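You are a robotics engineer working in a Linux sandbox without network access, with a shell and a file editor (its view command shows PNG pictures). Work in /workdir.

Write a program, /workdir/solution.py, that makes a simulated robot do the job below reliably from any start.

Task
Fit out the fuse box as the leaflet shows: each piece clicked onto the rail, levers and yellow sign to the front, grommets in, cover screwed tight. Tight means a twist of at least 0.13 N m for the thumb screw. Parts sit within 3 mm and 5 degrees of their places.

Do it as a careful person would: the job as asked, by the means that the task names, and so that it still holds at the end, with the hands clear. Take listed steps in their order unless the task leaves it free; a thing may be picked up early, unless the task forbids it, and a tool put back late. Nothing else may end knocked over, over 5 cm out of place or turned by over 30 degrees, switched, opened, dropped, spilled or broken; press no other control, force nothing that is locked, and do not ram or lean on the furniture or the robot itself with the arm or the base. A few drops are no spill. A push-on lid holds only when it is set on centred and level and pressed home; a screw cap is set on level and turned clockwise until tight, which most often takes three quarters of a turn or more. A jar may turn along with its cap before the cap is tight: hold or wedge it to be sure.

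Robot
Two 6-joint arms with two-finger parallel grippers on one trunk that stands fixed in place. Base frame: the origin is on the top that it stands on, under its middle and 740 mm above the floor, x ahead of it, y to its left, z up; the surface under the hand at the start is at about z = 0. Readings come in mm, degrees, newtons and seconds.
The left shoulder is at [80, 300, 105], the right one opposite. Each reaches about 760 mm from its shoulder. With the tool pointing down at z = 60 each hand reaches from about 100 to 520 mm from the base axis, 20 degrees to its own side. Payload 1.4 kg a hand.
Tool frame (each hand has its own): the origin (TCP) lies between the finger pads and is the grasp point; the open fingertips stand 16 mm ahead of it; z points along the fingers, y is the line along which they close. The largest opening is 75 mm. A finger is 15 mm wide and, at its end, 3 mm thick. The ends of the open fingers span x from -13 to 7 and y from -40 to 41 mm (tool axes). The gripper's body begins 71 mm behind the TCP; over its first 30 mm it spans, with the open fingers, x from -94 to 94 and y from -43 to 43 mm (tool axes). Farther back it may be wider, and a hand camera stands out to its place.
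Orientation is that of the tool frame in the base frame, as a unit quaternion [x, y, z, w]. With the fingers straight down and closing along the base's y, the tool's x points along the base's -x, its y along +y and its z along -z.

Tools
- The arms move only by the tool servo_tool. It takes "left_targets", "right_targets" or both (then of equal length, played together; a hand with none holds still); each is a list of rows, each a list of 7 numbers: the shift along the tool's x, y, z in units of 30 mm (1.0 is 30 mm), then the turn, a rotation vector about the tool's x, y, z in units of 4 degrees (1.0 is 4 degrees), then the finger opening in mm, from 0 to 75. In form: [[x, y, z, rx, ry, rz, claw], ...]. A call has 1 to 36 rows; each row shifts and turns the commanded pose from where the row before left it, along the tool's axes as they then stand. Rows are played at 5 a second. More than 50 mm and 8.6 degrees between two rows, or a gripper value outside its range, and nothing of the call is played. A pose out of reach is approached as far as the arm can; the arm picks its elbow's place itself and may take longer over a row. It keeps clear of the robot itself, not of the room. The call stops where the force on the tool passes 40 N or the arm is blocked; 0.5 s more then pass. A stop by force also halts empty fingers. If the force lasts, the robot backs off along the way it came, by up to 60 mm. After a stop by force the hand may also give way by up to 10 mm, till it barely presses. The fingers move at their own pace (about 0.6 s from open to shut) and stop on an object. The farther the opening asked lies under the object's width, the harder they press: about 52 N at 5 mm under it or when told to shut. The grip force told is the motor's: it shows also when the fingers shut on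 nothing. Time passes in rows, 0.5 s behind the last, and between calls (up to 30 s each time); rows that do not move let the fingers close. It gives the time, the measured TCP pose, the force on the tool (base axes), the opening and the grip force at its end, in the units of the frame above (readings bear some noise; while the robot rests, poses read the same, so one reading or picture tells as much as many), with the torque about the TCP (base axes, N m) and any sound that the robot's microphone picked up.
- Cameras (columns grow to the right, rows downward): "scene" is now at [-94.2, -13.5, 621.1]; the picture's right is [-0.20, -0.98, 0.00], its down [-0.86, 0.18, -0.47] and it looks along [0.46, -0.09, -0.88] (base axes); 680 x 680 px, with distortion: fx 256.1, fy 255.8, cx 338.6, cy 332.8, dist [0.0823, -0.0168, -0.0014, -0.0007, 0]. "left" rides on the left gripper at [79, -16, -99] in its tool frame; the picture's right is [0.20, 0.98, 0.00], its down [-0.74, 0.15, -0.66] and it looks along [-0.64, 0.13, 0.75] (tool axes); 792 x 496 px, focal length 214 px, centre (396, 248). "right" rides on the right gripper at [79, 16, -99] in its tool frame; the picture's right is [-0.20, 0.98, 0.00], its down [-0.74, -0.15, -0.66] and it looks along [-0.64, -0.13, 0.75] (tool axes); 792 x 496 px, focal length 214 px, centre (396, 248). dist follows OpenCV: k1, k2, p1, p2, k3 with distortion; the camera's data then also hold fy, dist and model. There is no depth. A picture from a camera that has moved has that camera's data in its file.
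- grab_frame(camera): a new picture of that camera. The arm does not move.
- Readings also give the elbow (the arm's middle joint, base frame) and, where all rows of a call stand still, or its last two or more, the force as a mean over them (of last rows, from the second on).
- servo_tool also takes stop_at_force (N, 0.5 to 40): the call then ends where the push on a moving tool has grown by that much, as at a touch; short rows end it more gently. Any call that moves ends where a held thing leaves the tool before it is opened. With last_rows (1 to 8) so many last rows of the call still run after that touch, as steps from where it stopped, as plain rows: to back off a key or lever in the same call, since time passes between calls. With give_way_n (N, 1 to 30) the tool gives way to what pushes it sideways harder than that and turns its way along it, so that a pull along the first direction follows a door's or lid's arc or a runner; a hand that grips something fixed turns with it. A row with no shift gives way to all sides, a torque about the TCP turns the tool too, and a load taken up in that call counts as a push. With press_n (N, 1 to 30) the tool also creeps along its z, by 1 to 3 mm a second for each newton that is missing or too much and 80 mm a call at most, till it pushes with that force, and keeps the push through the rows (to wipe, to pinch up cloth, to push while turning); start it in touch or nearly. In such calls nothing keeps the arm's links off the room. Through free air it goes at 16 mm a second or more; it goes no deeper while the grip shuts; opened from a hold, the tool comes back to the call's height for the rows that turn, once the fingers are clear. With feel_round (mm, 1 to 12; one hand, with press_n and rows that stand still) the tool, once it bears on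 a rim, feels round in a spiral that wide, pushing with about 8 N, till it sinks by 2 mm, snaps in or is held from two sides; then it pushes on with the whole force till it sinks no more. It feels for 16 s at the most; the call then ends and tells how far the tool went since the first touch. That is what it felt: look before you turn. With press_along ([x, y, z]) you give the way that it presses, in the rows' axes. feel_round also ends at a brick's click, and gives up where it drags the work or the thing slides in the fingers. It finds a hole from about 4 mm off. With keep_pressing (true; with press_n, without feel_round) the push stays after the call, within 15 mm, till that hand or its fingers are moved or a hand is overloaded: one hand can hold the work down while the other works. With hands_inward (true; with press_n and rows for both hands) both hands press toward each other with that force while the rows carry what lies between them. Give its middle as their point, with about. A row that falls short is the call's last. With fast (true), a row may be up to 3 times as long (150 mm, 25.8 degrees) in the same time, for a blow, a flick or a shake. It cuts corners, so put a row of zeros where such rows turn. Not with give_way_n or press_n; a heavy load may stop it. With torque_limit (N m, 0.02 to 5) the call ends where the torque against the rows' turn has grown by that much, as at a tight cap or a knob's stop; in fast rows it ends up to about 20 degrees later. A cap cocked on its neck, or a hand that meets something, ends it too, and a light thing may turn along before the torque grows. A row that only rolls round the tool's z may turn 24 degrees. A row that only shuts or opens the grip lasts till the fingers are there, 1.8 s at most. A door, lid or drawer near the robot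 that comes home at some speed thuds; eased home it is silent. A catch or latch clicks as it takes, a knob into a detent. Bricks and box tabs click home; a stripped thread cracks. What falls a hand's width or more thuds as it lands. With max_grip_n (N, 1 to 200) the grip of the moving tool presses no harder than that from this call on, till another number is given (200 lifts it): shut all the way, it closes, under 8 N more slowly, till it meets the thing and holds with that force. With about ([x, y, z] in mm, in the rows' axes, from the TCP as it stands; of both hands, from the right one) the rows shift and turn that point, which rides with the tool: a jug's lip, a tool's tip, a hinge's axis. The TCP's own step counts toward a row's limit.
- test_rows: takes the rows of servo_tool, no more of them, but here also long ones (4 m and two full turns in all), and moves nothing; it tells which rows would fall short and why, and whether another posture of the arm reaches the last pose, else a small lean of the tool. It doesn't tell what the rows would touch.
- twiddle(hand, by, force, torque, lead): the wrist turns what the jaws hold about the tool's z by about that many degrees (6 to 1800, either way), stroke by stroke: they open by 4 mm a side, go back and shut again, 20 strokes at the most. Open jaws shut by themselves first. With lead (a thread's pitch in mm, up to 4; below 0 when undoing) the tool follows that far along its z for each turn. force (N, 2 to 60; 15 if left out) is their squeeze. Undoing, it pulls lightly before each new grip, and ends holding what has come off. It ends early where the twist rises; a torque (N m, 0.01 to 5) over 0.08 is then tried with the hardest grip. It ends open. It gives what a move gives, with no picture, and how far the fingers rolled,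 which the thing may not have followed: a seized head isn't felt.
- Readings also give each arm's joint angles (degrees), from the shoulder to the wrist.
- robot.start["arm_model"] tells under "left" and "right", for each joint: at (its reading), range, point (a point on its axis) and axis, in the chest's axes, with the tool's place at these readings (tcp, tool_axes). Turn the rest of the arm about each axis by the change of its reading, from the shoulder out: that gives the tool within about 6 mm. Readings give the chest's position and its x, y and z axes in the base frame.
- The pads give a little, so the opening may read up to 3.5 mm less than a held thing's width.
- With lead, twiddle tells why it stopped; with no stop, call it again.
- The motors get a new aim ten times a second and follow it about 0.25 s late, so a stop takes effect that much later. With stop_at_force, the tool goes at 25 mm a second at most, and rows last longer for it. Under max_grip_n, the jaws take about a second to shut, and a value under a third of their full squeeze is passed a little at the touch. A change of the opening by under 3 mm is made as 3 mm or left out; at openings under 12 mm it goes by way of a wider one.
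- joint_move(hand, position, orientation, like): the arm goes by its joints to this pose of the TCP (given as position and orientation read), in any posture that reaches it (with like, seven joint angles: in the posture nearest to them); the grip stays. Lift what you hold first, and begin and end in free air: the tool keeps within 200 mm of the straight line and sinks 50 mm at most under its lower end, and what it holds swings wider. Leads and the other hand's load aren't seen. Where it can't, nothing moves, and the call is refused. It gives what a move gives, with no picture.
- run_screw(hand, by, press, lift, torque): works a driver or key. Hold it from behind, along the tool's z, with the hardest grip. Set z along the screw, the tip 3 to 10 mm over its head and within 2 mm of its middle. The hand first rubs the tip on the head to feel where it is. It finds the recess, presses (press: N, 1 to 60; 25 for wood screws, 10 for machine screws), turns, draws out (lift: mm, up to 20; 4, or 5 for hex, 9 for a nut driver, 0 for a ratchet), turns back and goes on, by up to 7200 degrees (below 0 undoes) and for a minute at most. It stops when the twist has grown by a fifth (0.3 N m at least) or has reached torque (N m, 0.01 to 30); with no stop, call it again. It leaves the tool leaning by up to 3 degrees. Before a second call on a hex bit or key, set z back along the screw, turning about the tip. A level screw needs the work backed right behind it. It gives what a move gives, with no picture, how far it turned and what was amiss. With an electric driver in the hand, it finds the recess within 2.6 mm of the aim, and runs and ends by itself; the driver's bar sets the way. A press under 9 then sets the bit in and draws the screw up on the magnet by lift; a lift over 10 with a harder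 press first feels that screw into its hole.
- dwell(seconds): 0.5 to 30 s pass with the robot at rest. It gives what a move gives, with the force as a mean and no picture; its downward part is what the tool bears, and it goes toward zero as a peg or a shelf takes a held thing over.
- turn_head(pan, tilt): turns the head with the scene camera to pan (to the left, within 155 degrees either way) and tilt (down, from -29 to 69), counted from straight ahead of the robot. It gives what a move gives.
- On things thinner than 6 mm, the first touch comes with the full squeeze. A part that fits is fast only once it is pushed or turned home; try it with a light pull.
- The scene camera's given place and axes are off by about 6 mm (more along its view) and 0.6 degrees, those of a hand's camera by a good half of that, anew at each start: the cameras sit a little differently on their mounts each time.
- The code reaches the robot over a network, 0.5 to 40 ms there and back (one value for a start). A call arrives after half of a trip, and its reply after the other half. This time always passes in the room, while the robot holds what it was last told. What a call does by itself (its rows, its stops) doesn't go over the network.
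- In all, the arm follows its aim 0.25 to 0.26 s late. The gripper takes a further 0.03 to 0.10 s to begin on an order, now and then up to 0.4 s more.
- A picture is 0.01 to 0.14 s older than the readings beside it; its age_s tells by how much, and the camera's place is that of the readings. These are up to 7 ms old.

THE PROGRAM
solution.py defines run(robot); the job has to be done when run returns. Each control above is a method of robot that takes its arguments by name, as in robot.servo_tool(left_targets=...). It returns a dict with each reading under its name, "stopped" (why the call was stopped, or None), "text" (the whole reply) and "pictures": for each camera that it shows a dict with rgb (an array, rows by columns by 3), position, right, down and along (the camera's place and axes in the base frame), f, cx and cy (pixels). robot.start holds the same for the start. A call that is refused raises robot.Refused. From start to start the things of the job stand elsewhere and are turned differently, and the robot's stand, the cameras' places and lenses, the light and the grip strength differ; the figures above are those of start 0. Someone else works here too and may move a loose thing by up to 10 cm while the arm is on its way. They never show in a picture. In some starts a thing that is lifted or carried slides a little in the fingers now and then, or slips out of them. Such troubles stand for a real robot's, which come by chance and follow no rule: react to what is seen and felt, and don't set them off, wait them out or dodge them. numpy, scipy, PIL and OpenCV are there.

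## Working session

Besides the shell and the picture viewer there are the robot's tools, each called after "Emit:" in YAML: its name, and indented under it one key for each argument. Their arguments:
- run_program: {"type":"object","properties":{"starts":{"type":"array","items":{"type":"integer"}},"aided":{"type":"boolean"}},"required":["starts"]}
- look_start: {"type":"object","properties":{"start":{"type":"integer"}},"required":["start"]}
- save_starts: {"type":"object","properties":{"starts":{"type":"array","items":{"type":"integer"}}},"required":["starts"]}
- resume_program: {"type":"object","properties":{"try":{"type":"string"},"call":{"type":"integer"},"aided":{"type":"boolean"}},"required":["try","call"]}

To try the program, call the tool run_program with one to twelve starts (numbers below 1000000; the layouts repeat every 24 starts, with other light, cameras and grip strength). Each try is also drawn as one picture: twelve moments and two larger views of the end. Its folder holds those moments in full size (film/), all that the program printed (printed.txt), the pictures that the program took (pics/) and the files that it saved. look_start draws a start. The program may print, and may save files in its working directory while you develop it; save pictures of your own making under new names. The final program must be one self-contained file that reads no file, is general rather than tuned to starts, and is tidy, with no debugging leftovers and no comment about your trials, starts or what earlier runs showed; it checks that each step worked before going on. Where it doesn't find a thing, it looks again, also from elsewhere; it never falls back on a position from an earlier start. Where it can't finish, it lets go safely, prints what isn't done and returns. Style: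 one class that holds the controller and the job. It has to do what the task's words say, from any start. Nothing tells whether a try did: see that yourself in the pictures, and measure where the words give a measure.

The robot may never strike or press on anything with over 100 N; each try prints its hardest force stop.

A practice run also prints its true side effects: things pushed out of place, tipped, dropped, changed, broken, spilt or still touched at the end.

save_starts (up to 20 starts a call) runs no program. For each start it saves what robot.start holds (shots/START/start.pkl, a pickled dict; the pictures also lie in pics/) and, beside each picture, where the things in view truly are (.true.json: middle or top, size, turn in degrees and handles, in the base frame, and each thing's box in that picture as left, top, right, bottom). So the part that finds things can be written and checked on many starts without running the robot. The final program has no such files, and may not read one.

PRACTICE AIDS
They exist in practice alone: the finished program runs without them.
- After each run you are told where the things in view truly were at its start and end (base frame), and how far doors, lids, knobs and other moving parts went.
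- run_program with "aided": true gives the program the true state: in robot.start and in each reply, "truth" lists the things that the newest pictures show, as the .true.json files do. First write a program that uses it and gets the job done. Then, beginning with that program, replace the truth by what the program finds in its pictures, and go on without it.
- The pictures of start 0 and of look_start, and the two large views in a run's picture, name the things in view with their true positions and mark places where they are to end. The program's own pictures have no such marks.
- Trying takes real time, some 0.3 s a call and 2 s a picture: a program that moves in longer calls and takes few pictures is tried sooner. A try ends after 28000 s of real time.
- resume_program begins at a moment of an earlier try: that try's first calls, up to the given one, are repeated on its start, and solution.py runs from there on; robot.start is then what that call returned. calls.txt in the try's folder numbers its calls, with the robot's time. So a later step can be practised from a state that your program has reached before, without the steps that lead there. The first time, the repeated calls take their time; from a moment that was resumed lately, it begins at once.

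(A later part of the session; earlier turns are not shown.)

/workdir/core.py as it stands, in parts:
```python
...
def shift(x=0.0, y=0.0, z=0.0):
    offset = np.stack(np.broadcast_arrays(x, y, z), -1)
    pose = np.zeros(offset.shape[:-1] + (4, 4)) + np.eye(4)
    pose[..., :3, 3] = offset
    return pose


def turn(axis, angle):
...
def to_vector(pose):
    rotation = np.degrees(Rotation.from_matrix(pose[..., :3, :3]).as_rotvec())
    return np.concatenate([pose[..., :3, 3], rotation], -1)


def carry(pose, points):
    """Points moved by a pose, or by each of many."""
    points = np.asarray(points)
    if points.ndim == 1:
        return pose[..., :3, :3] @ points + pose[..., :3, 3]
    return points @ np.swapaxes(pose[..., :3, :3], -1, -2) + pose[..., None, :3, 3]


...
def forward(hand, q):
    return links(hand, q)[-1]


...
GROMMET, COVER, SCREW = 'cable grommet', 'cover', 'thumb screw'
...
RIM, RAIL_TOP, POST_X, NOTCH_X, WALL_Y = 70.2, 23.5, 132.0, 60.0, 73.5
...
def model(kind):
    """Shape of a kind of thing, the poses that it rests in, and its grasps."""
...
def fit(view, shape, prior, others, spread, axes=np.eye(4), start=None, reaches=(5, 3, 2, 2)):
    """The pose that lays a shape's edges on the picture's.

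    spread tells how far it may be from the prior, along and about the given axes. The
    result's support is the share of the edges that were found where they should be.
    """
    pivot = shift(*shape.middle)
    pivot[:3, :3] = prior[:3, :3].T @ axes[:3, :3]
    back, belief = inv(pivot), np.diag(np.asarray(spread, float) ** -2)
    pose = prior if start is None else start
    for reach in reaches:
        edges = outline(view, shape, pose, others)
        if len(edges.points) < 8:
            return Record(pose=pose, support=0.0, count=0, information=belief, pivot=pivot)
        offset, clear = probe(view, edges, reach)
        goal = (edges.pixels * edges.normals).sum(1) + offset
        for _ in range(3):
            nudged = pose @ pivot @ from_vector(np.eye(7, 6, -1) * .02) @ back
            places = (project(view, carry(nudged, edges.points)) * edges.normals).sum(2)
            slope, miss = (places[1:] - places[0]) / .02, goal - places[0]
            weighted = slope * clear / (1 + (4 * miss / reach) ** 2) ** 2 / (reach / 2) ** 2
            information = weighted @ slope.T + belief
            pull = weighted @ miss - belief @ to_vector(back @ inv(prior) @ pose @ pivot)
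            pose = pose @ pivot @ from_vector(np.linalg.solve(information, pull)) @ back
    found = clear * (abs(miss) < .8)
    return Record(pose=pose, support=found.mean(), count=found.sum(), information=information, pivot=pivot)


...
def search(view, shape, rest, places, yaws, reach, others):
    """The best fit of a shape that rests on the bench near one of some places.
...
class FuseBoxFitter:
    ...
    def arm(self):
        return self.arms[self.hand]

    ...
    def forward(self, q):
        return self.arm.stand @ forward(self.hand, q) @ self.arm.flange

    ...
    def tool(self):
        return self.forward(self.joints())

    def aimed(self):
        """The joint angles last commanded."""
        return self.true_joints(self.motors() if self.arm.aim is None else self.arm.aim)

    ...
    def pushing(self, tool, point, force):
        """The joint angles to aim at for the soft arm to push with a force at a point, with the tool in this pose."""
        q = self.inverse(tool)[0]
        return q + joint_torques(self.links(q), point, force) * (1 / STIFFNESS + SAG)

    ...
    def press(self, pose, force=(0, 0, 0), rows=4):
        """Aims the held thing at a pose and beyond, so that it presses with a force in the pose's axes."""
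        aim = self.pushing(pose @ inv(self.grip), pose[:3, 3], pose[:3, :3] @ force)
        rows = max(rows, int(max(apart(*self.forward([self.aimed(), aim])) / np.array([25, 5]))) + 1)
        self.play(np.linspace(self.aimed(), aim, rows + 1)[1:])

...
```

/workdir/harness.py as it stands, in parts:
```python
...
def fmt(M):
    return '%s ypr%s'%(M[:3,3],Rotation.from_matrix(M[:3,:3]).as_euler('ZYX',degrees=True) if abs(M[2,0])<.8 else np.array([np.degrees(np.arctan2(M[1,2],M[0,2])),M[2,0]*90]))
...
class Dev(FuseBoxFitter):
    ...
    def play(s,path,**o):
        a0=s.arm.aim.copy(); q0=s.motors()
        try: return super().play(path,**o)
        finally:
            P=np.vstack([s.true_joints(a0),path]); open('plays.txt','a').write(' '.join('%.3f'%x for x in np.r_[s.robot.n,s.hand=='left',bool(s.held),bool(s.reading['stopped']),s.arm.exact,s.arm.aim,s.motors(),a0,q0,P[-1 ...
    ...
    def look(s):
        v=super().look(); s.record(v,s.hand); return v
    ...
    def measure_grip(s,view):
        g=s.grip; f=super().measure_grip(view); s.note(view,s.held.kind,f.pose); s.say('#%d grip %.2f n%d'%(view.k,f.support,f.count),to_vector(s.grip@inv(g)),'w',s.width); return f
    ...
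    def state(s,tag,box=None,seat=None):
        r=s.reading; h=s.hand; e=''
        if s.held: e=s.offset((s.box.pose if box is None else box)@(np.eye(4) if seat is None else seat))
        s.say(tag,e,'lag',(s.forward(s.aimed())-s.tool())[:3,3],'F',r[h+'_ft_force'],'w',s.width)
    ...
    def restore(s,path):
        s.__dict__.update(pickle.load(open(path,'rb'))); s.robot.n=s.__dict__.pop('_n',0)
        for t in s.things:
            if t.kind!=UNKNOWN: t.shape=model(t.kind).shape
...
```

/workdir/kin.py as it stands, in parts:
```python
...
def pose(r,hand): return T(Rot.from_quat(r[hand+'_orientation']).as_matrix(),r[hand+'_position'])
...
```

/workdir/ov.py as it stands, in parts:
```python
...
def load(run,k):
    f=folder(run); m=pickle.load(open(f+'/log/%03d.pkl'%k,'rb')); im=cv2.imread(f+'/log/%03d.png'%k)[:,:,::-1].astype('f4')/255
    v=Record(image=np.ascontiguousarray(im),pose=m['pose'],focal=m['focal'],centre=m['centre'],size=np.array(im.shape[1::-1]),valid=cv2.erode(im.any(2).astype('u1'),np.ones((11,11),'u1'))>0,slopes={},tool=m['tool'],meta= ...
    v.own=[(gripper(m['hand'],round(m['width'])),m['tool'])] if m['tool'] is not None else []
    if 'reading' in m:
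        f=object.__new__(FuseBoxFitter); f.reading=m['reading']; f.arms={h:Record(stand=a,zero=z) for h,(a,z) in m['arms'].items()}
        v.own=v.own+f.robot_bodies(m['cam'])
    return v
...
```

```bash
cd /workdir; cat > a_slips.py <<'E'
import glob,re
for f in sorted(glob.glob('runs/0*_start*/log.txt')):
    L=open(f).read().split('\n'); lifts=0
    for i,l in enumerate(L):
        if ' plan ' in l: last=l
        if 'slipped out' in l:
            t=[x for x in L[:i] if ' see ' in x][-1]; rec=[x for x in L[i:] if 'RECOVER' in x][0]; tr=[x for x in L[i:i+3] if 'truth' in x]
            prev=[x for x in L[:i] if re.match(r'\d+ t\d+',x)][-1]
            t0=int(t.split()[1][1:]); t1=int(rec.split()[1][1:])
            print(f[5:16],l[18:30],'t',t0,'+%d'%(t1-t0),re.search(r'lean \S+ w \S+',last)[0],prev.split()[2:4],rec[rec.index('tool'):],tr and tr[0][9:60])
E
python a_slips.py
```

```text
034_start2/ yellow trip  t 413 +8 lean 0 w 45 ['#48', 'see'] tool [156.4 621.8  85.4]   truth [([140.0, 601.0, 35.0], 179.0, 0)]
034_start2/ orange cooke t 483 +10 lean -105 w 45 ['#53', 'see'] tool [ 66.4 694.7  43. ]   truth [([66.0, 680.0, 9.0], 104.0, 90)]
034_start2/ orange cooke t 508 +8 lean -90 w 45 ['#56', 'see'] tool [ 70.5 704.4  39.5]   truth [([65.0, 683.0, 9.0], 102.0, 90)]
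035_start12 thumb screw  t 1474 +22 lean -52 w 18.6 ['over', '[-1.6'] tool [235.8 427.7 100.3]    truth [([194.0, -117.0, 10.0], 78.0, 91), ([-134
035_start15 purple ring  t 544 +8 lean -105 w 45 ['#55', 'see'] tool [426.3 378.9 102.4]   truth [([417.0, 361.0, 9.0], 81.0, 90)]
035_start15 blue heater  t 634 +8 lean -56 w 45 ['#63', 'see'] tool [ 98.1 802.6  39.6]   truth [([97.0, 818.0, 9.0], -71.0, 90)]
035_start15 green lighti t 844 +10 lean -56 w 45 ['#84', 'see'] tool [ 31.6 631.   79.8]   truth [([57.0, 634.0, 9.0], -170.0, 90), ([252.0,
035_start15 green lighti t 870 +9 lean -56 w 45 ['#87', 'see'] tool [ 30.1 626.   74.8]   truth [([61.0, 629.0, 9.0], -170.0, 90), ([252.0,
035_start2/ yellow trip  t 308 +10 lean 12 w 45 ['#34', 'see'] tool [182.7 578.6 135.3]   truth [([65.0, 612.0, 18.0], 173.0, 90)]
035_start2/ black shed t t 700 +10 lean 12 w 45 ['#72', 'see'] tool [273.9 530.4 164.1]   truth [([310.0, 567.0, 9.0], 83.0, 90)]
035_start20 black shed t t 1214 +11 lean -105 w 45 ['#121', 'see'] tool [415.7 474.9 100.4]    truth [([444.0, 438.0, 9.0], 17.0, 90)]
035_start20 blanking pie t 1581 +11 lean -56 w 45 ['#157', 'see'] tool [178.9 721.9 106.9] 2   truth [([226.0, 744.0, 9.0], -17.0, 90)]
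035_start4/ cover slippe t 1005 +10 lean 15 w 12 ['#94', 'see'] tool [231.6 123.1  39.9]    truth [([239.0, 61.0, 10.0], 7.0, 0)]
038_start10 yellow trip  t 366 +13 lean -54 w 44.0 ['#38', 'see'] tool [341.1 584.   72.3]   truth [([331.0, 611.0, 18.0], 175.0, 90)]
038_start20 red isolator t 281 +9 lean -56 w 45 ['#32', 'see'] tool [ 74.  546.5 102.8]   truth [([144.0, 527.0, 18.0], 150.0, 90)]
038_start20 blue heater  t 765 +9 lean 12 w 45 ['#74', 'see'] tool [218.5 675.1  82. ]   truth [([232.0, 660.0, 35.0], -133.0, 0)]
038_start8/ black shed t t 794 +8 lean 12 w 45 ['#76', 'see'] tool [105.6 532.1  91.1]   truth [([102.0, 512.0, 35.0], -171.0, 0)]
038_start8/ thumb screw  t 1085 +22 lean 0 w 18.6 ['touch', '[-0.6'] tool [302.  477.2  92.7]    truth [([-290.0, 649.0, -159.0], -33.0, 143), ([
041_start14 green lighti t 942 +10 lean -105 w 45 ['#73', 'see'] tool [450.4 511.8  45.6]   truth [([424.0, 378.0, 9.0], 35.0, 90), ([434.0, 
041_start18 red isolator t 270 +10 lean -54 w 44.0 ['#27', 'see'] tool [261.5 796.  103.2]   truth [([334.0, 828.0, 18.0], 121.0, 90)]
041_start18 green lighti t 1053 +8 lean 12 w 45 ['#91', 'see'] tool [219.6 644.5  86.2]    truth [([285.0, 404.0, 55.0], -90.0, 0), ([219.0
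041_start21 red isolator t 444 +12 lean -130 w 45 ['#41', 'see'] tool [125.9 717.4 108.4]   truth [([182.0, 760.0, 18.0], 123.0, 90)]
041_start21 red isolator t 507 +11 lean -50 w 45 ['#47', 'see'] tool [229.7 656.2 106.9]   truth [([294.0, 682.0, 28.0], 40.0, 71)]
041_start8/ thumb screw  t 1136 +24 lean 0 w 18.6 ['touch', '[-0.7'] tool [281.7 495.4  97.5]    truth [([335.0, 476.0, 84.0], 145.0, 91), ([220.
```

```bash
cd /workdir; grep -E "^ *(72[6-9]|73[0-4])\b" runs/041_start8/calls.txt | cut -c1-600; ls runs/041_start8 | head -30; grep -h -A3 " over \[" runs/0{35,38,41}_*/log.txt | grep -E "w 1[78]\." | awk '{print $3}' | sort | uniq -c; grep -B6 -A1 "screw slipped" runs/038_start8/log.txt runs/035_start12/log.txt | cut -c1-170
```

```text
726 1151.0 s servo_tool
727 1151.7 s joint_move
728 1152.4 s servo_tool
729 1152.4 s grab_frame
730 1155.5 s servo_tool
731 1156.3 s servo_tool
732 1157.0 s servo_tool
733 1158.3 s servo_tool
734 1159.9 s servo_tool
calls.txt
film
film.png
log
log.txt
pics
plays.txt
printed.txt
solution.py
state_s0.pkl
state_s1.pkl
state_s10.pkl
state_s11.pkl
state_s12.pkl
state_s13.pkl
state_s2.pkl
state_s3.pkl
state_s4.pkl
state_s5.pkl
state_s6.pkl
state_s7.pkl
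state_s8.pkl
state_s9.pkl
state_stock.pkl
    120 hook
    119 level
    123 over
    122 touch
runs/038_start8/log.txt-678 t1085 #98 see thumb screw True 0.59 moved [ 5.7  2.7 -0.1 -0.   0.  -0.1] facing 0.0 TRUE [220.0, -63.0, 19.0] y-90 t0 err [-0.8  3.6 -0.6]
runs/038_start8/log.txt-678 t1085 #98 see thumb screw True 0.76 moved [ 0.4 -0.7 -0.   0.4 -0.3  0.3] facing 0.0 TRUE [220.0, -117.0, 19.0] y-90 t0 err [ 4.5  7.1 -0.4]
runs/038_start8/log.txt-687 t1100 #99 grip 0.69 n60 [ 5.3  0.5 -4.3  0.   1.7  0. ] w 17.8
runs/038_start8/log.txt-690 t1104 over [-1.3  0.4 14.5 -0.2  9.7 -0. ] lag [-1.7  0.3  0.5] F [0.3, -0.6, 0.2] w 17.8
runs/038_start8/log.txt-691 t1106 touch [-0.6 -0.7 10.4 -0.   9.8 -0. ] lag [-0.5  0.3 -3. ] F [-0.4, 1.0, 1.7] w 17.8
runs/038_start8/log.txt-   [692] STOP stopped in row 4 (left hand): the held thing left the tool; the commanded pose is now the measured one
runs/038_start8/log.txt:Trying again: the thumb screw slipped out.
runs/038_start8/log.txt-692 t1107 RECOVER thumb screw held False w 0.0 tool [302.  477.2  92.7]
--
runs/035_start12/log.txt-945 t1466 plan thumb screw left cost 11.6 lean -52 w 18.6 final 0.1s
runs/035_start12/log.txt-945 t1466 plan thumb screw left cost 11.6 lean -52 w 18.6 final 0.1s
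runs/035_start12/log.txt-948 t1474 #144 see thumb screw True 0.63 moved [-0.1 -0.4  1.2 -3.7  0.  -0. ] facing 0.0 TRUE [196.0, 683.0, 10.0] y-68 t91 err [ 4.5 -1.2 -0.6]
runs/035_start12/log.txt-956 t1490 #145 grip 0.67 n15 [ 3.2  0.2 -2.6 -0.   0.   0. ] w 17.4
runs/035_start12/log.txt-959 t1494 over [-1.6  0.2 15.  -0.4 10.4  0.3] lag [0.5 1.  1.9] F [-0.1, -1.3, -1.2] w 17.4
runs/035_start12/log.txt-   [960] STOP stopped in row 4 (left hand): the held thing left the tool; the commanded pose is now the measured one
runs/035_start12/log.txt:Trying again: the thumb screw slipped out.
runs/035_start12/log.txt-960 t1496 RECOVER thumb screw held False w 0.0 tool [235.8 427.7 100.3]
```

```bash
cd /workdir; cat > solution.py <<'E'
import sys; sys.path.insert(0,'/workdir')
from harness import *
def run(robot):
    s=Dev(robot); s.restore('/workdir/runs/041_start8/state_s12.pkl'); s.k=0
    P=np.loadtxt('/workdir/runs/041_start8/plays.txt'); a=P[P[:,0]==733][0]; b=P[P[:,0]==734][0]
    m=pickle.load(open('/workdir/runs/041_start8/log/096.pkl','rb'))
    s.arm.aim=a[5:11]; s.arm.opening=0; s.arm.exact=True
    th=[t for t in s.things if t.kind==SCREW][0]; s.held=th; s.span=s.width; s.grip=inv(m['tool'])@m['fits'][0][1]
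    home=s.box.pose@shift(-POST_X,0,RIM-7); home[:3,:3]=(s.tool()@s.grip@turn(Y,-10))[:3,:3]
    print('tool',fmt(s.tool()),'screw in tool',to_vector(s.grip@model(SCREW).grasps[0].pose),carry(s.grip,(0,0,25)))
    v=s.look(); s.measure_grip(v); s.state('start',home)
    q0=s.aimed(); tilt=turn(Y,10)
    q1=s.pushing(home@shift(z=9)@tilt@inv(s.grip),home[:3,3],home[:3,:3]@(2.5,0,-1.5))
    print('step',q1-q0, inv(s.tool())[:3,:3]@(s.forward(q1)-s.forward(q0))[:3,3])
    for k in np.linspace(0,1,7)[1:]:
        try: s.play([q0+k*(q1-q0)]*2)
        except RuntimeError as e: print(e); s.look(); break
        s.state('%.2f'%k,home); print(s.reading['left_gripper_force']); v=s.look(); s.measure_grip(v); print([t['centre'] for t in s.robot.truth if t['name']=='thumb screw'])
E
```

```text
(no output)
```

Emit:
resume_program:
  try: "041_start8"
  call: 733
  aided: true

```text
start 8: the program ran to its end; ended at 1161 s after 3 calls; force stops 0; side effects: none; picture: runs/042_start8/film.png
truly, at the start (base frame, mm): cable grommet middle [449.0, -86.0, 13.0], turned -139.0 degrees; cable grommet middle [288.0, -95.0, 13.0], turned -107.0 degrees; fuse box cover middle [347.0, 52.0, 10.0], turned -2.0 degrees; isolator middle [482.0, 694.0, 18.0], turned 90.0 degrees; trip switch middle [146.0, 873.0, 18.0], turned 99.0 degrees; cooker trip middle [85.0, 741.0, 9.0], turned -160.0 degrees; ring trip middle [143.0, 544.0, 9.0], turned 115.0 degrees; heater trip middle [476.0, 803.0, 9.0], turned 163.0 degrees; shed trip middle [287.0, 687.0, 9.0], turned -94.0 degrees; lighting trip middle [366.0, 584.0, 9.0], turned 84.0 degrees; lighting trip middle [302.0, 814.0, 9.0], turned -109.0 degrees; blanking piece middle [172.0, 651.0, 31.0], turned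 -72.0 degrees; thumb screw middle [220.0, -63.0, 19.0], turned -90.0 degrees; thumb screw middle [220.0, -117.0, 19.0], turned -90.0 degrees; leaflet middle [565.0, 381.0, 133.0], turned -89.0 degrees
truly, at the end (base frame, mm): cable grommet middle [359.0, 410.0, 56.0], turned 90.0 degrees; fuse box cover middle [286.0, 349.0, 80.0], turned -90.0 degrees; isolator middle [285.0, 269.0, 55.0], turned -90.0 degrees; trip switch middle [285.0, 305.0, 55.0], turned -90.0 degrees; cooker trip middle [285.0, 332.0, 55.0], turned -90.0 degrees; ring trip middle [285.0, 350.0, 55.0], turned -90.0 degrees; heater trip middle [285.0, 368.0, 55.0], turned -90.0 degrees; shed trip middle [285.0, 386.0, 55.0], turned -90.0 degrees; lighting trip middle [285.0, 422.0, 55.0], turned -90.0 degrees; lighting trip middle [285.0, 404.0, 55.0], turned -90.0 degrees; blanking piece middle [285.0, 440.0, 51.0], turned -90.0 degrees; thumb screw middle [434.0, 431.0, 10.0], turned 63.0 degrees; thumb screw middle [220.0, -117.0, 19.0], turned -90.0 degrees; leaflet middle [565.0, 381.0, 133.0], turned -89.0 degrees
tool [285.7 492.7 100.7] ypr[-44.7 -10.6 179.6] screw in tool [ 0.5  0.2 -2.  -0.  -1.2  0. ] [-2.1  0.2  4.9]
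717 t1158 #1 grip 0.79 n58 [ 0.  -0.  -0.1 -0.  -0.4  0. ] w 18.1
717 t1158 start [ 0.7 -1.5  7.5  0.   9.6 -0. ] lag [-0.  -0.1 -0.7] F [-0.1, 0.1, 0.7] w 18.1
step [ 0.5 -0.1  0.1 -0.4  3.9 -0.1] [-13.8   0.7   1.9]
   [718] STOP stopped in row 2 (left hand): the held thing left the tool; the commanded pose is now the measured one
the thumb screw slipped out
```

```bash
cd /workdir; python - <<'E'
s=open('solution.py').read()
i=s.index("    for k in np.linspace")
s=s[:i]+'''    for _ in range(3):
        s.play([q0]*8); s.state('still',home); print(s.reading['left_gripper_force'])
    for k in np.r_[.02,.04,.06,.08,.1,.12,.14,.16,.2,.25]:
        try: s.play([q0+k*(q1-q0)]*2)
        except RuntimeError as e: print(e); s.look(); break
        s.state('%.2f'%k,home); v=s.look(); s.measure_grip(v); print(s.reading['left_gripper_force'],[(t['centre'],t['tilt']) for t in s.robot.truth if t['name']=='thumb screw'])
'''
open('solution.py','w').write(s)
E
```

```text
(no output)
```

Emit:
resume_program:
  try: "041_start8"
  call: 733
  aided: true

```text
start 8: the program ran to its end; ended at 1183 s after 24 calls; force stops 0; side effects: fb screw0 is still touched; picture: runs/043_start8/film.png
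truly, at the start (base frame, mm): cable grommet middle [449.0, -86.0, 13.0], turned -139.0 degrees; cable grommet middle [288.0, -95.0, 13.0], turned -107.0 degrees; fuse box cover middle [347.0, 52.0, 10.0], turned -2.0 degrees; isolator middle [482.0, 694.0, 18.0], turned 90.0 degrees; trip switch middle [146.0, 873.0, 18.0], turned 99.0 degrees; cooker trip middle [85.0, 741.0, 9.0], turned -160.0 degrees; ring trip middle [143.0, 544.0, 9.0], turned 115.0 degrees; heater trip middle [476.0, 803.0, 9.0], turned 163.0 degrees; shed trip middle [287.0, 687.0, 9.0], turned -94.0 degrees; lighting trip middle [366.0, 584.0, 9.0], turned 84.0 degrees; lighting trip middle [302.0, 814.0, 9.0], turned -109.0 degrees; blanking piece middle [172.0, 651.0, 31.0], turned -72.0 degrees; thumb screw middle [220.0, -63.0, 19.0], turned -90.0 degrees; thumb screw middle [220.0, -117.0, 19.0], turned -90.0 degrees; leaflet middle [565.0, 381.0, 133.0], turned -89.0 degrees
truly, at the end (base frame, mm): cable grommet middle [359.0, 410.0, 56.0], turned 90.0 degrees; fuse box cover middle [285.0, 349.0, 80.0], turned -90.0 degrees; isolator middle [285.0, 269.0, 55.0], turned -90.0 degrees; trip switch middle [285.0, 305.0, 55.0], turned -90.0 degrees; cooker trip middle [285.0, 332.0, 55.0], turned -90.0 degrees; ring trip middle [285.0, 350.0, 55.0], turned -90.0 degrees; heater trip middle [285.0, 368.0, 55.0], turned -90.0 degrees; shed trip middle [285.0, 386.0, 55.0], turned -90.0 degrees; lighting trip middle [285.0, 422.0, 55.0], turned -90.0 degrees; lighting trip middle [285.0, 404.0, 55.0], turned -90.0 degrees; blanking piece middle [285.0, 440.0, 51.0], turned -90.0 degrees; thumb screw middle [285.0, 482.0, 83.0], turned 6.0 degrees; thumb screw middle [220.0, -117.0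, 19.0], turned -90.0 degrees; leaflet middle [565.0, 381.0, 133.0], turned -89.0 degrees
1.4  7.8  0.2  9.6 -0. ] lag [-0.2  0.1 -0.6] F [-0.2, 0.8, -0.2] w 18.1
21.6
719 t1164 still [ 0.3 -1.4  7.7  0.2  9.6 -0. ] lag [-0.2  0.1 -0.5] F [-0.4, -0.2, -1.3] w 18.0
21.7
720 t1166 still [ 0.3 -1.4  7.7  0.2  9.6 -0. ] lag [-0.2  0.1 -0.5] F [-0.6, -0.6, -0.2] w 18.0
22.0
721 t1167 0.02 [-1.2  0.7  7.8  0.5 10.1 -0. ] lag [ 0.1  2.2 -0.6] F [0.2, -0.8, -1.5] w 18.0
722 t1167 #2 grip 0.84 n63 [ 1.4  0.1  0.9  0.  -0.4  0. ] w 18.0
22.0 [([285.0, 482.0, 85.0], 4), ([220.0, -117.0, 19.0], 0)]
723 t1169 0.04 [-2.1  0.7  7.1  0.5  9.6 -0.1] lag [ 0.1  2.  -0.6] F [0.1, -0.4, 0.7] w 18.0
724 t1169 #3 grip 0.82 n61 [-0.   0.   0.1  0.   0.1  0. ] w 18.0
21.4 [([285.0, 482.0, 85.0], 4), ([220.0, -117.0, 19.0], 0)]
725 t1171 0.06 [-2.1  0.7  6.9  0.5  9.7 -0.1] lag [ 0.   2.1 -0.6] F [0.1, -2.0, 0.1] w 18.0
726 t1171 #4 grip 0.85 n60 [ 0.1  0.  -0.1 -0.   0.1  0. ] w 18.0
21.4 [([285.0, 482.0, 85.0], 4), ([220.0, -117.0, 19.0], 0)]
727 t1173 0.08 [-1.8  0.7  6.5  0.6  9.9 -0.2] lag [ 0.1  1.9 -0.2] F [1.4, -1.1, -0.1] w 18.0
728 t1173 #5 grip 0.85 n64 [-0.2  0.   0.2  0.  -0.1  0. ] w 18.0
21.1 [([285.0, 482.0, 84.0], 4), ([220.0, -117.0, 19.0], 0)]
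729 t1174 0.10 [-1.9  0.6  6.4  0.6  9.7  0.1] lag [-0.4  2.2 -0.4] F [-0.1, 0.8, 1.2] w 18.0
730 t1174 #6 grip 0.85 n60 [ 0.1  0.  -0.1  0.  -0.1  0. ] w 18.0
21.5 [([285.0, 482.0, 84.0], 4), ([220.0, -117.0, 19.0], 0)]
731 t1176 0.12 [-2.   0.6  6.5  0.6  9.7  0.1] lag [-0.6  2.3 -0.4] F [0.5, -0.3, 0.4] w 18.0
732 t1176 #7 grip 0.87 n61 [ 0.  -0.  -0.1  0.   0.1  0. ] w 18.0
21.3 [([285.0, 482.0, 84.0], 4), ([220.0, -117.0, 19.0], 0)]
733 t1178 0.14 [-2.5  0.5  5.8  0.6  9.9  0.1] lag [-0.9  2.8  0.3] F [1.4, -1.0, -0.7] w 18.0
734 t1178 #8 grip 0.78 n54 [-0.3  0.   1.1  0.  -2.9 -0. ] w 18.0
21.1 [([285.0, 482.0, 83.0], 0), ([220.0, -117.0, 19.0], 0)]
735 t1180 0.16 [-1.   0.6  4.4  0.5  7.   0.1] lag [-1.1  3.   0.2] F [2.5, -0.8, 0.0] w 18.0
736 t1180 #9 grip 0.76 n53 [ 0.2  0.  -0.   0.  -1.  -0. ] w 18.0
21.4 [([285.0, 482.0, 83.0], 0), ([220.0, -117.0, 19.0], 0)]
737 t1182 0.20 [-0.6  0.7  4.5  0.5  6.   0.1] lag [-1.4  3.4 -0. ] F [1.5, -1.2, -0.4] w 18.0
738 t1182 #10 grip 0.82 n58 [-0.3  0.   0.4  0.  -0.4  0. ] w 18.0
21.4 [([285.0, 482.0, 83.0], 0), ([220.0, -117.0, 19.0], 0)]
739 t1183 0.25 [-0.1  0.8  3.8  0.6  5.6 -0. ] lag [-1.7  3.8 -0.2] F [-0.7, -2.9, -1.2] w 18.0
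740 t1183 #11 grip 0.88 n59 [ 0.4  0.  -0.4  0.  -0.4 -0. ] w 18.0
20.6 [([285.0, 482.0, 83.0], 0), ([220.0, -117.0, 19.0], 0)]
```

```bash
cd /workdir; cat > a_scr.py <<'E'
import glob,re,numpy as np,sys
def vec(l): return np.array(re.search(r'\[([^\]]*)\]',l)[1].split(),float)
R=[]
for f in sorted(glob.glob('runs/0*_start*/log.txt')):
    if int(f[5:8])<int(sys.argv[1]): continue
    L=open(f).read().split('\n')
    for i,l in enumerate(L):
        if ' over [' in l and re.search(r'w 1[78]\.',l):
            d={}
            for x in L[i:i+10]:
                m=re.match(r'\d+ t\d+ (over|touch|hook|level|down|turned|pull|astray) \[',x)
                if m and m[1] not in d: d[m[1]]=vec(x)
                elif 'grip' in x or 'CHECK' in x or 'slipped' in x: end=x; break
            else: end=''
            g=[x for x in L[:i] if ' grip ' in x][-1]; p=[x for x in L[:i] if ' plan ' in x][-1]
            print(f[5:16].ljust(11),re.search(r'lean \S+',p)[0].ljust(8),'g',vec(g)[[0,2,4]],' '.join('%s %.1f'%(k[0],v[2]) for k,v in d.items() if k!='over'),'| hx %.1f'%d['hook'][0] if 'hook' in d else '', 'lx %.1f %.1f'%tuple(d['level'][:2]) if 'level' in d else '','OK' if 'CHECK' in end else 'SLIP' if 'slipped' in end else '-')
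E
python a_scr.py 38 | head -70
```

```text
038_start1/ lean 0   g [-2.9 -1.2  0.7] t 12.5 h 12.7 l 12.5 | hx -1.2 lx -2.0 -2.9 -
038_start1/ lean 0   g [-2.7  3.1  0.3] t 9.5 h 9.5 l 8.6 d 8.6 t 8.8 p 14.0 | hx 1.7 lx 0.1 -2.4 -
038_start1/ lean 0   g [-0.2 -0.  -0.1] t 8.9 h 9.0 l 8.6 d -2.4 t -2.3 p 2.7 | hx -0.6 lx 0.4 -3.6 -
038_start1/ lean 0   g [ 1.2 -1.1 -1.2] t 9.3 h 9.2 l 9.4 d 8.8 t 8.9 p 13.1 | hx 0.8 lx 0.6 -2.0 -
038_start1/ lean 0   g [ 0.7 -1.3  0.1] t 9.7 h 10.6 l 5.9 d 4.0 t 3.9 p 4.1 | hx -1.6 lx 2.0 0.1 OK
038_start1/ lean 0   g [ 0.2 -2.7  0.3] t 11.5 h 11.7 l 11.3 | hx 2.0 lx 1.5 0.0 -
038_start1/ lean 0   g [-1.5  1.3  1.3] t 10.4 h 10.3 l 10.4 d 2.0 t 1.9 p 4.0 | hx 4.3 lx 4.4 0.6 OK
038_start10 lean -30 g [-1.3  1.6  1.6] t 6.7 h 6.5 l 5.8 d 6.6 t 6.4 p 19.8 | hx 2.2 lx 2.6 0.9 -
038_start10 lean -30 g [-1.2  0.4  2.9] t 10.9 h 12.0 l 11.7 | hx 13.3 lx 13.0 3.4 -
038_start10 lean -45 g [-1.1 -2.5 24.5] t 6.6 h 8.1 l 2.6 d 3.2 t 2.8 p 16.5 | hx 4.2 lx -0.8 -3.0 -
038_start10 lean -45 g [ 0.1 -0.5 -0.1] t 6.8 h 4.6 l 3.0 d 3.7 t 2.8 p 16.4 | hx -4.1 lx -5.7 -2.9 -
038_start10 lean -45 g [-0.1  0.5 -0.2] t 7.9 h 3.8 l 2.2 d 3.3 t 2.1 p 17.4 | hx -3.9 lx -6.5 9.1 -
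038_start10 lean -45 g [ 0.1  0.2 -0.3] t 4.3 h 4.6 l 3.2 d 2.8 t 2.0 p 16.6 | hx -2.0 lx -2.7 -13.0 -
038_start10 lean -45 g [ 0.2 -0.5 -0.1] t 7.4 h 9.5 l 3.6 d 3.9 t 2.7 p 19.1 | hx 3.8 lx -0.6 -3.7 -
038_start10 lean -45 g [-0.3  0.5 -0.4] t 5.8 h 4.2 l 2.7 d 2.7 t 1.8 p 17.6 | hx -5.5 lx -6.5 -5.1 -
038_start10 lean -45 g [ 0.6 -1.1 -0.6] t 7.2 h 4.3 l 3.7 d 4.2 t 3.2 p 20.2 | hx -5.0 lx -6.2 8.6 -
038_start10 lean -45 g [ 0.3 -0.5 -0.3] t 7.2 h 6.7 l 4.7 d 4.6 t 3.9 p 20.7 | hx -1.0 lx -2.5 -10.7 -
038_start10 lean -60 g [0.6 0.1 0.1] t 9.7 h 9.1 l 5.2 d 7.0 t 5.2 p 3.0 | hx 1.4 lx -0.8 1.1 OK
038_start10 lean 0   g [ 4.6 -4.  -0.6] t 21.2 h 21.7 l 20.2 | hx -3.4 lx -5.0 -0.3 -
038_start10 lean 0   g [-0.   2.5 -0.8] t 15.6 h 15.7 l 16.8 | hx 0.7 lx 1.2 1.8 -
038_start10 lean 0   g [-0.5  0.8  0.1] t 15.5 h 15.7 l 15.8 | hx 0.4 lx -0.3 -2.4 -
038_start10 lean 0   g [-0.1  0.2 -0.3] t 16.0 h 16.4 l 16.0 | hx -0.3 lx -0.2 2.3 -
038_start10 lean 0   g [-0.  -0.1 -0.3] t 11.2 h 11.7 l 9.7 d 9.4 t 9.2 p 9.1 | hx -1.8 lx -4.8 -0.4 OK
038_start12 lean -30 g [-3.8  0.1  1.4] t 12.2 h 10.5 l 7.8 d 5.9 t 5.6 p 6.0 | hx 0.0 lx 0.3 1.4 OK
038_start12 lean -45 g [ 0.4 -1.8 -0.1] t 8.2 h 7.7 l 2.8 d 2.0 t 1.0 p -1.5 | hx -0.8 lx -1.6 1.3 OK
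038_start13 lean 0   g [ 1.4 -1.  -0.4] t 8.1 h 8.8 l 8.0 d 5.7 t 5.8 p 6.2 | hx -0.8 lx -2.0 1.2 OK
038_start13 lean -52 g [2.4 0.3 0.1] t 10.6 h 10.2 l 9.6 d 6.2 t 6.2 p 16.8 | hx 2.2 lx 2.4 -1.5 -
038_start13 lean -52 g [ 0.4 -0.9 -0.2] t 9.8 h 10.4 l 10.1 d 10.0 t 10.0 p 33.0 | hx 5.1 lx 5.3 -4.5 -
038_start13 lean -52 g [ 0.1 -0.6 -0.1] t 10.8 h 10.9 l 11.0 d 11.0 t 10.8 p 32.5 | hx 6.6 lx 7.3 -4.9 -
038_start13 lean -52 g [ 0.1 -0.4 -0.1] t 11.2 h 11.6 l 11.3 d 11.4 t 11.2 p 32.5 | hx 6.9 lx 7.6 -9.4 -
038_start13 lean -52 g [-0.  -0.1  0.2] t 10.8 h 10.7 l 10.7 d 11.1 t 10.6 p 32.0 | hx 10.1 lx 11.3 -5.7 -
038_start13 lean -52 g [ 0.2 -0.2 -0.2] t 10.5 h 11.0 l 11.4 d 11.2 t 10.8 p 34.1 | hx 5.9 lx 7.4 -4.8 -
038_start13 lean -52 g [ 0.3 -0.4 -0.1] t 11.0 h 10.7 l 10.7 d 10.9 t 10.9 p 33.4 | hx 5.4 lx 6.1 -6.9 -
038_start13 lean -52 g [ 0.3 -0.4  0.2] t 10.4 h 11.2 l 10.6 d 2.9 t 3.7 p 24.2 | hx 4.5 lx 4.6 0.4 -
038_start13 lean -45 g [ 6.1  4.8 -1. ] t 2.1 h 2.7 l -0.1 d 0.7 t -0.2 p 23.9 | hx 3.0 lx 3.9 0.6 -
038_start13 lean -45 g [ 0.3 -0.4 -0.8] t 11.7 h 13.5 l 1.2 d 1.4 t 0.6 p 23.1 | hx 4.5 lx 2.0 -3.8 -
038_start13 lean -45 g [ 0.   0.  -0.4] t 2.7 h 2.4 l 1.2 d 1.7 t 0.5 p 24.4 | hx 2.8 lx 3.7 3.4 -
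038_start13 lean -45 g [-1.1  1.5 -0.3] t 1.1 h -1.2 l -1.7 d -0.9 t -1.7 p 22.9 | hx 1.1 lx -0.1 -13.3 -
038_start13 lean -45 g [ 1.8 -2.6 -0.7] t 1.7 h 1.6 l 2.1 d 2.5 t 1.8 p 24.7 | hx 3.7 lx 5.6 0.3 -
038_start13 lean -45 g [ 0.7 -0.8 -0.6] t 19.8 h 21.0 l 4.0 d 3.8 t 2.9 p 26.3 | hx 5.3 lx 3.2 -2.4 -
038_start13 lean -45 g [ 3.5 -6.3  0.3] t 15.4 h 15.5 l 11.7 d 10.8 t 12.2 p 35.7 | hx 2.2 lx 2.6 -5.2 -
038_start13 lean -45 g [-1.3  0.7  0.8] t 10.0 h 10.6 l 10.7 d 9.1 t 8.0 p 31.0 | hx 5.9 lx 5.2 -6.7 -
038_start13 lean -52 g [-1.6  2.3 -0.2] t 2.4 h 1.6 l -0.2 d 0.1 t 0.0 p 19.9 | hx 1.8 lx 3.6 -1.4 -
038_start13 lean -52 g [ 9.9  0.3 -1. ] t 9.9 h 10.3 l 8.4 d 7.9 t 8.6 p 29.1 | hx 2.6 lx 2.4 -3.5 -
038_start13 lean -52 g [-8.2 -1.5 23.3] t 9.0 h 8.9 l 9.2 d 6.4 t 6.0 p 21.5 | hx 1.2 lx 2.3 -4.3 -
038_start13 lean -52 g [-1.2 -1.6  0.1] t 6.5 h 6.1 l 6.7 d 7.1 t 6.6 p 22.0 | hx 2.4 lx 1.6 -11.5 -
038_start13 lean -52 g [ -0.2   5.1 -24.1] t 2.4 h 1.8 l 1.0 d 1.2 t 1.8 p 22.9 | hx 1.7 lx 4.2 -1.2 -
038_start13 lean -52 g [-0.4  0.1 -0.5] t 8.1 h 8.3 l 5.9 d 4.5 t 7.1 p 25.9 | hx 1.5 lx 1.8 -1.9 -
038_start19 lean 0   g [ 0.6 -0.5 -1.1] t 9.2 h 6.7 l 5.5 d 3.3 t 3.0 p 2.8 | hx 1.8 lx 0.5 2.4 OK
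038_start19 lean 0   g [ 3.8  0.1 -0.9] t 12.0 h 11.9 l 11.4 | hx 1.5 lx 0.4 -2.5 -
038_start19 lean 0   g [-0.   0.1 -0.3] t 10.9 h 7.4 l 7.5 d 5.0 t 4.9 p 4.9 | hx -1.5 lx -1.7 0.2 OK
038_start2/ lean 0   g [-0.3 -1.9 -1.5] t 7.4 h 7.2 l 6.9 d 4.6 t 4.5 p 11.6 | hx -0.8 lx -4.4 0.6 -
038_start2/ lean 0   g [ 4.7  2.9 -0.8] t 7.0 h 4.6 l 2.8 d 2.1 t 1.7 p 10.5 | hx -7.4 lx -4.3 -1.0 -
038_start2/ lean 0   g [-1.6 -1.7 -0.3] t 9.8 h 6.5 l 5.9 d 3.6 t 3.4 p 3.3 | hx -2.7 lx -2.3 2.5 OK
038_start2/ lean 0   g [ 0.  -0.   0.1] t 9.7 h 10.4 l 10.0 | hx 2.2 lx 1.2 -2.5 -
038_start2/ lean 0   g [ 0.1 -0.1  0.1] t 9.9 h 5.7 l 4.8 d 2.4 t 2.3 p 2.2 | hx -1.9 lx 1.3 -0.9 OK
038_start20 lean -45 g [-3.4  3.5 -0. ] t 8.3 h 7.3 l 7.2 d 3.7 t 3.0 p 21.5 | hx -1.5 lx -0.1 0.7 -
038_start20 lean -45 g [-10.1  -6.1  22.2] t 8.7 h 8.0 l 8.0 d 5.8 t 5.4 p 4.0 | hx -1.8 lx -0.5 0.8 OK
038_start20 lean -60 g [-2.  -0.6  0. ] t 7.3 h 6.3 l 6.8 d 7.9 t 5.8 p 18.6 | hx -0.6 lx 1.4 -1.0 -
038_start20 lean -60 g [ 2.  -1.  -1.2] t 9.6 h 10.9 l 8.2 d 8.1 t 7.0 p 27.4 | hx 3.3 lx 3.0 2.2 -
038_start20 lean -60 g [-0.4 -0.   2.5] t 6.8 h 8.6 l 5.3 d 5.2 t 3.8 p 1.6 | hx 2.4 lx 1.1 -0.2 OK
038_start5/ lean 0   g [-0.4 -1.1  0.2] t 13.1 h 13.1 l 13.2 | hx -0.1 lx -1.3 -0.6 -
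038_start5/ lean 0   g [-0.3  0.3 -0.1] t 8.4 h 6.9 l 6.2 d 6.3 t 5.9 p 6.2 | hx 0.1 lx -2.2 1.1 OK
038_start5/ lean -30 g [-1.9  1.5 -0.5] t 12.6 h 12.8 l 12.6 | hx 14.3 lx 14.6 2.4 -
038_start5/ lean -30 g [-3.6  3.1  2. ] t 8.3 h 8.6 l 7.6 d 7.6 t 7.6 p 22.5 | hx 3.5 lx 3.4 0.0 -
038_start5/ lean -30 g [-0.8  0.4  1.3] t 10.4 h 10.5 l 10.6 d 10.4 t 10.6 p 26.4 | hx 0.6 lx 3.7 6.3 -
038_start5/ lean -30 g [ 1.9 -2.5  0.6] t 10.1 h 7.0 l 7.4 d 5.3 t 5.0 p 5.0 | hx 1.6 lx 1.8 1.4 OK
038_start8/ lean 0   g [ 5.3 -4.3  1.7] t 10.4   SLIP
038_start8/ lean 0   g [-2.6  0.1  1.2] t 8.3 h 6.4 l 4.7 d 3.1 t 2.7 p 3.2 | hx 5.1 lx 4.7 1.3 OK
038_start9/ lean 0   g [-0.8 -1.8 -1.7] t 11.7 h 8.5 l 8.1 d 5.7 t 5.8 p 5.9 | hx 4.3 lx 3.1 1.3 OKException ignored on flushing sys.stdout:
BrokenPipeError: [Errno 32] Broken pipe
```

```bash
cd /workdir; python a_scr.py 41
```

```text
041_start1/ lean 0   g [-3.2 -2.1  0.6] t 10.5 h 6.6 l 6.9 d 4.7 t 4.6 p 4.5 | hx 4.5 lx 3.4 1.9 OK
041_start1/ lean 0   g [-1.6  1.3 -0.3] t 8.7 h 7.6 l 3.8 d 1.8 t 2.0 p 2.0 | hx 6.8 lx 5.5 -0.8 OK
041_start11 lean 0   g [-2.5 -0.3  1.5] t 7.6 h 6.3 l 3.6 d 1.5 t 1.5 p 1.6 | hx 4.9 lx 4.3 0.4 OK
041_start11 lean 0   g [-0.8  0.8 -0.9] t 8.8 h 7.1 l 5.5 d 3.8 t 3.7 p 3.9 | hx 1.6 lx 2.0 0.3 OK
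041_start13 lean 0   g [ 1.4 -3.  -0.4] t 12.3 h 12.7 l 12.5 | hx -0.6 lx -1.8 0.6 -
041_start13 lean 0   g [ 0.2 -0.3 -0.2] t 11.8 h 8.1 l 8.2 d 6.2 t 5.8 p 6.2 | hx -4.9 lx -3.6 1.2 OK
041_start13 lean -52 g [ 2.9 -1.1 -0.1] t 9.5 h 8.1 l 5.9 d 4.3 t 4.0 p 3.6 | hx 0.3 lx -0.2 0.5 OK
041_start14 lean 0   g [-3.7  2.6  1.4] t 8.4 h 5.1 l 4.9 d 3.1 t 2.4 p 2.3 | hx 6.2 lx 5.0 1.8 OK
041_start14 lean 0   g [-0.9 -0.6 -1.2] t 9.2 h 6.4 l 5.5 d 4.0 t 3.8 p 3.8 | hx 2.5 lx 2.5 -0.3 OK
041_start16 lean 0   g [-0.   0.8  1.2] t 8.9 h 7.9 l 4.9 d 3.1 t 2.6 p 2.8 | hx 4.2 lx 3.5 -1.0 OK
041_start16 lean 0   g [ 0.6  0.2 -0.1] t 9.0 h 7.8 l 7.2 d 5.2 t 5.2 p 5.1 | hx 1.2 lx 0.7 -0.5 OK
041_start17 lean 0   g [-1.2 -1.2 -0.4] t 10.5 h 7.1 l 6.4 d 4.4 t 4.3 p 3.9 | hx 2.9 lx 2.9 0.1 OK
041_start17 lean -30 g [ 0.2 -4.4  1.4] t 6.8 h 6.6 l 6.3 d 6.9 t 6.4 p 6.5 | hx -6.0 lx -2.2 -0.7 OK
041_start18 lean 0   g [-0.5 -0.2  0.6] t 7.9 h 8.0 l 6.6 d 5.6 t 5.4 p 5.9 | hx 0.4 lx -1.0 -1.4 OK
041_start18 lean -45 g [-0.1 -0.2 -0.4] t 8.3 h 7.8 l 4.0 d 3.4 t 2.6 p -0.2 | hx -0.1 lx -1.9 2.1 OK
041_start22 lean 0   g [-2.1  3.   2.4] t 7.9 h 7.6 l 6.8 d 6.0 t 5.8 p 6.0 | hx 0.6 lx 0.9 1.2 OK
041_start22 lean 0   g [-0.8  4.8 -1. ] t 8.2 h 7.8 l 6.2 d 4.3 t 4.1 p 4.1 | hx 0.4 lx 0.7 -0.1 OK
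041_start8/ lean 0   g [ 0.3 -1.4 -1. ] t 7.8   SLIP
041_start8/ lean 0   g [ 0.3 -4.4  0.1] t 9.2 h 6.8 l 6.7 d 5.1 t 4.5 p 4.9 | hx 2.5 lx 1.7 -0.5 OK
```

```bash
cd /workdir; echo 0 > cnt.txt; cat > solution.py <<'E'
import sys; sys.path.insert(0,'/workdir')
from harness import *
def run(robot):
    V=int(open('/workdir/cnt.txt').read()); open('/workdir/cnt.txt','w').write(str(V+1))
    s=Dev(robot); s.restore('/workdir/runs/041_start8/state_s12.pkl'); s.k=0
    P=np.loadtxt('/workdir/runs/041_start8/plays.txt'); a=P[P[:,0]==733][0]; b=P[P[:,0]==734][0]
    m=pickle.load(open('/workdir/runs/041_start8/log/096.pkl','rb'))
    s.arm.aim=a[4:10]; s.arm.opening=0; s.arm.exact=True
    th=[t for t in s.things if t.kind==SCREW][0]; s.held=th; s.span=s.width; s.grip=inv(m['tool'])@m['fits'][0][1]
    tilt=turn(Y,10); home=s.tool()@s.grip@inv(shift(-.7,1.1,7.8)@turn(Y,9.4))
    s.state('V%d'%V,home)
    def see(tag):
        s.state(tag,home); s.look(); print([(t['centre'],t['tilt']) for t in s.robot.truth if t['name']=='thumb screw'][:1])
    try:
        if V==0: s.press(home@shift(z=9)@tilt,(2.5,0,-1.5),16); see('hook16'); s.press(home@shift(z=7),(1.5,0,-2.5),12); see('level')
        if V==1: s.press(home@shift(z=7),(0,0,-2.5),4); see('level4')
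        if V==2: s.press(home@shift(z=9)@tilt,(2.5,0,-1.5),4); see('hook4'); s.press(home@shift(z=7),(1.5,0,-2.5),4); see('level')
    except RuntimeError as e: print(e)
E
grep -n "plays.txt" harness.py | cut -c1-50; awk '$1==733' runs/041_start8/plays.txt
```

```text
40:            P=np.vstack([s.true_joints(a0),path
733.000 1.000 1.000 0.000 1.000 55.087 4.871 107.065 67.877 -9.888 81.304 54.912 4.794 106.906 68.043 -9.603 81.400 54.779 4.643 105.480 69.488 -10.173 81.826 54.809 4.635 105.553 69.501 -9.717 81.615 0.232 0.173 1.189 -1.214 0.211 -0.392 -0.700 -1.000 -0.200
```

Emit:
resume_program:
  try: "041_start8"
  call: 733
  aided: true

```text
start 8: the program crashed; ended at 1159 s after 1 calls; force stops 0; side effects: fb screw0 is still touched; picture: runs/044_start8/film.png
truly, at the start (base frame, mm): cable grommet middle [449.0, -86.0, 13.0], turned -139.0 degrees; cable grommet middle [288.0, -95.0, 13.0], turned -107.0 degrees; fuse box cover middle [347.0, 52.0, 10.0], turned -2.0 degrees; isolator middle [482.0, 694.0, 18.0], turned 90.0 degrees; trip switch middle [146.0, 873.0, 18.0], turned 99.0 degrees; cooker trip middle [85.0, 741.0, 9.0], turned -160.0 degrees; ring trip middle [143.0, 544.0, 9.0], turned 115.0 degrees; heater trip middle [476.0, 803.0, 9.0], turned 163.0 degrees; shed trip middle [287.0, 687.0, 9.0], turned -94.0 degrees; lighting trip middle [366.0, 584.0, 9.0], turned 84.0 degrees; lighting trip middle [302.0, 814.0, 9.0], turned -109.0 degrees; blanking piece middle [172.0, 651.0, 31.0], turned -72.0 degrees; thumb screw middle [220.0, -63.0, 19.0], turned -90.0 degrees; thumb screw middle [220.0, -117.0, 19.0], turned -90.0 degrees; leaflet middle [565.0, 381.0, 133.0], turned -89.0 degrees
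truly, at the end (base frame, mm): cable grommet middle [359.0, 410.0, 56.0], turned 90.0 degrees; fuse box cover middle [286.0, 351.0, 80.0], turned -90.0 degrees; isolator middle [285.0, 269.0, 55.0], turned -90.0 degrees; trip switch middle [285.0, 305.0, 55.0], turned -90.0 degrees; cooker trip middle [285.0, 332.0, 55.0], turned -90.0 degrees; ring trip middle [285.0, 350.0, 55.0], turned -90.0 degrees; heater trip middle [285.0, 368.0, 55.0], turned -90.0 degrees; shed trip middle [285.0, 386.0, 55.0], turned -90.0 degrees; lighting trip middle [285.0, 422.0, 55.0], turned -90.0 degrees; lighting trip middle [285.0, 404.0, 55.0], turned -90.0 degrees; blanking piece middle [285.0, 440.0, 51.0], turned -90.0 degrees; thumb screw middle [285.0, 484.0, 86.0], turned 17.0 degrees; thumb screw middle [220.0, -117.0, 19.0], turned -90.0 degrees; leaflet middle [565.0, 381.0, 133.0], turned -89.0 degrees
716 t1158 V0 [-43.5 -22.1  54.8 -10.6  23.   -1.4] lag [182.8 -21.7 192.7] F [-0.1, 0.1, 0.7] w 18.1
Traceback (most recent call last):
  File "solution.py", line 15, in run
    if V==0: s.press(home@shift(z=9)@tilt,(2.5,0,-1.5),16); see('hook16'); s.press(home@shift(z=7),(1.5,0,-2.5),12); see('level')
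             ~~~~~~~^^^^^^^^^^^^^^^^^^^^^^^^^^^^^^^^^^^^^^
  File "/workdir/core.py", line 1762, in press
    self.play(np.linspace(self.aimed(), aim, rows + 1)[1:])
    ~~~~~~~~~^^^^^^^^^^^^^^^^^^^^^^^^^^^^^^^^^^^^^^^^^^^^^^
  File "/workdir/harness.py", line 38, in play
    try: return super().play(path,**o)
                ~~~~~~~~~~~~^^^^^^^^^^
  File "/workdir/core.py", line 917, in play
    self.reading = self.robot.servo_tool(**{self.hand + '_targets': rows}, **options)
                   ~~~~~~~~~~~~~~~~~~~~~^^^^^^^^^^^^^^^^^^^^^^^^^^^^^^^^^^^^^^^^^^^^^
  File "/workdir/harness.py", line 23, in g
    r=f(**kw); s.n+=1; s.clock=r.get('clock',s.clock)
Refused: row 1 steps farther than a row can; nothing moved
```

Emit:
resume_program:
  try: "041_start8"
  call: 733
  aided: true

```text
start 8: the program crashed; ended at 1159 s after 1 calls; force stops 0; side effects: fb screw0 is still touched; picture: runs/045_start8/film.png
truly, at the start (base frame, mm): cable grommet middle [449.0, -86.0, 13.0], turned -139.0 degrees; cable grommet middle [288.0, -95.0, 13.0], turned -107.0 degrees; fuse box cover middle [347.0, 52.0, 10.0], turned -2.0 degrees; isolator middle [482.0, 694.0, 18.0], turned 90.0 degrees; trip switch middle [146.0, 873.0, 18.0], turned 99.0 degrees; cooker trip middle [85.0, 741.0, 9.0], turned -160.0 degrees; ring trip middle [143.0, 544.0, 9.0], turned 115.0 degrees; heater trip middle [476.0, 803.0, 9.0], turned 163.0 degrees; shed trip middle [287.0, 687.0, 9.0], turned -94.0 degrees; lighting trip middle [366.0, 584.0, 9.0], turned 84.0 degrees; lighting trip middle [302.0, 814.0, 9.0], turned -109.0 degrees; blanking piece middle [172.0, 651.0, 31.0], turned -72.0 degrees; thumb screw middle [220.0, -63.0, 19.0], turned -90.0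 degrees; thumb screw middle [220.0, -117.0, 19.0], turned -90.0 degrees; leaflet middle [565.0, 381.0, 133.0], turned -89.0 degrees
truly, at the end (base frame, mm): cable grommet middle [359.0, 410.0, 56.0], turned 90.0 degrees; fuse box cover middle [286.0, 351.0, 80.0], turned -90.0 degrees; isolator middle [285.0, 269.0, 55.0], turned -90.0 degrees; trip switch middle [285.0, 305.0, 55.0], turned -90.0 degrees; cooker trip middle [285.0, 332.0, 55.0], turned -90.0 degrees; ring trip middle [285.0, 350.0, 55.0], turned -90.0 degrees; heater trip middle [285.0, 368.0, 55.0], turned -90.0 degrees; shed trip middle [285.0, 386.0, 55.0], turned -90.0 degrees; lighting trip middle [285.0, 422.0, 55.0], turned -90.0 degrees; lighting trip middle [285.0, 404.0, 55.0], turned -90.0 degrees; blanking piece middle [285.0, 440.0, 51.0], turned -90.0 degrees; thumb screw middle [285.0, 484.0, 86.0], turned 17.0 degrees; thumb screw middle [220.0, -117.0, 19.0], turned -90.0 degrees; leaflet middle [565.0, 381.0, 133.0], turned -89.0 degrees
716 t1158 V1 [-43.5 -22.1  54.8 -10.6  23.   -1.4] lag [182.8 -21.7 192.7] F [-0.1, 0.1, 0.7] w 18.1
Traceback (most recent call last):
  File "solution.py", line 16, in run
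    if V==1: s.press(home@shift(z=7),(0,0,-2.5),4); see('level4')
             ~~~~~~~^^^^^^^^^^^^^^^^^^^^^^^^^^^^^^
  File "/workdir/core.py", line 1762, in press
    self.play(np.linspace(self.aimed(), aim, rows + 1)[1:])
    ~~~~~~~~~^^^^^^^^^^^^^^^^^^^^^^^^^^^^^^^^^^^^^^^^^^^^^^
  File "/workdir/harness.py", line 38, in play
    try: return super().play(path,**o)
                ~~~~~~~~~~~~^^^^^^^^^^
  File "/workdir/core.py", line 917, in play
    self.reading = self.robot.servo_tool(**{self.hand + '_targets': rows}, **options)
                   ~~~~~~~~~~~~~~~~~~~~~^^^^^^^^^^^^^^^^^^^^^^^^^^^^^^^^^^^^^^^^^^^^^
  File "/workdir/harness.py", line 23, in g
    r=f(**kw); s.n+=1; s.clock=r.get('clock',s.clock)
Refused: row 1 steps farther than a row can; nothing moved
```

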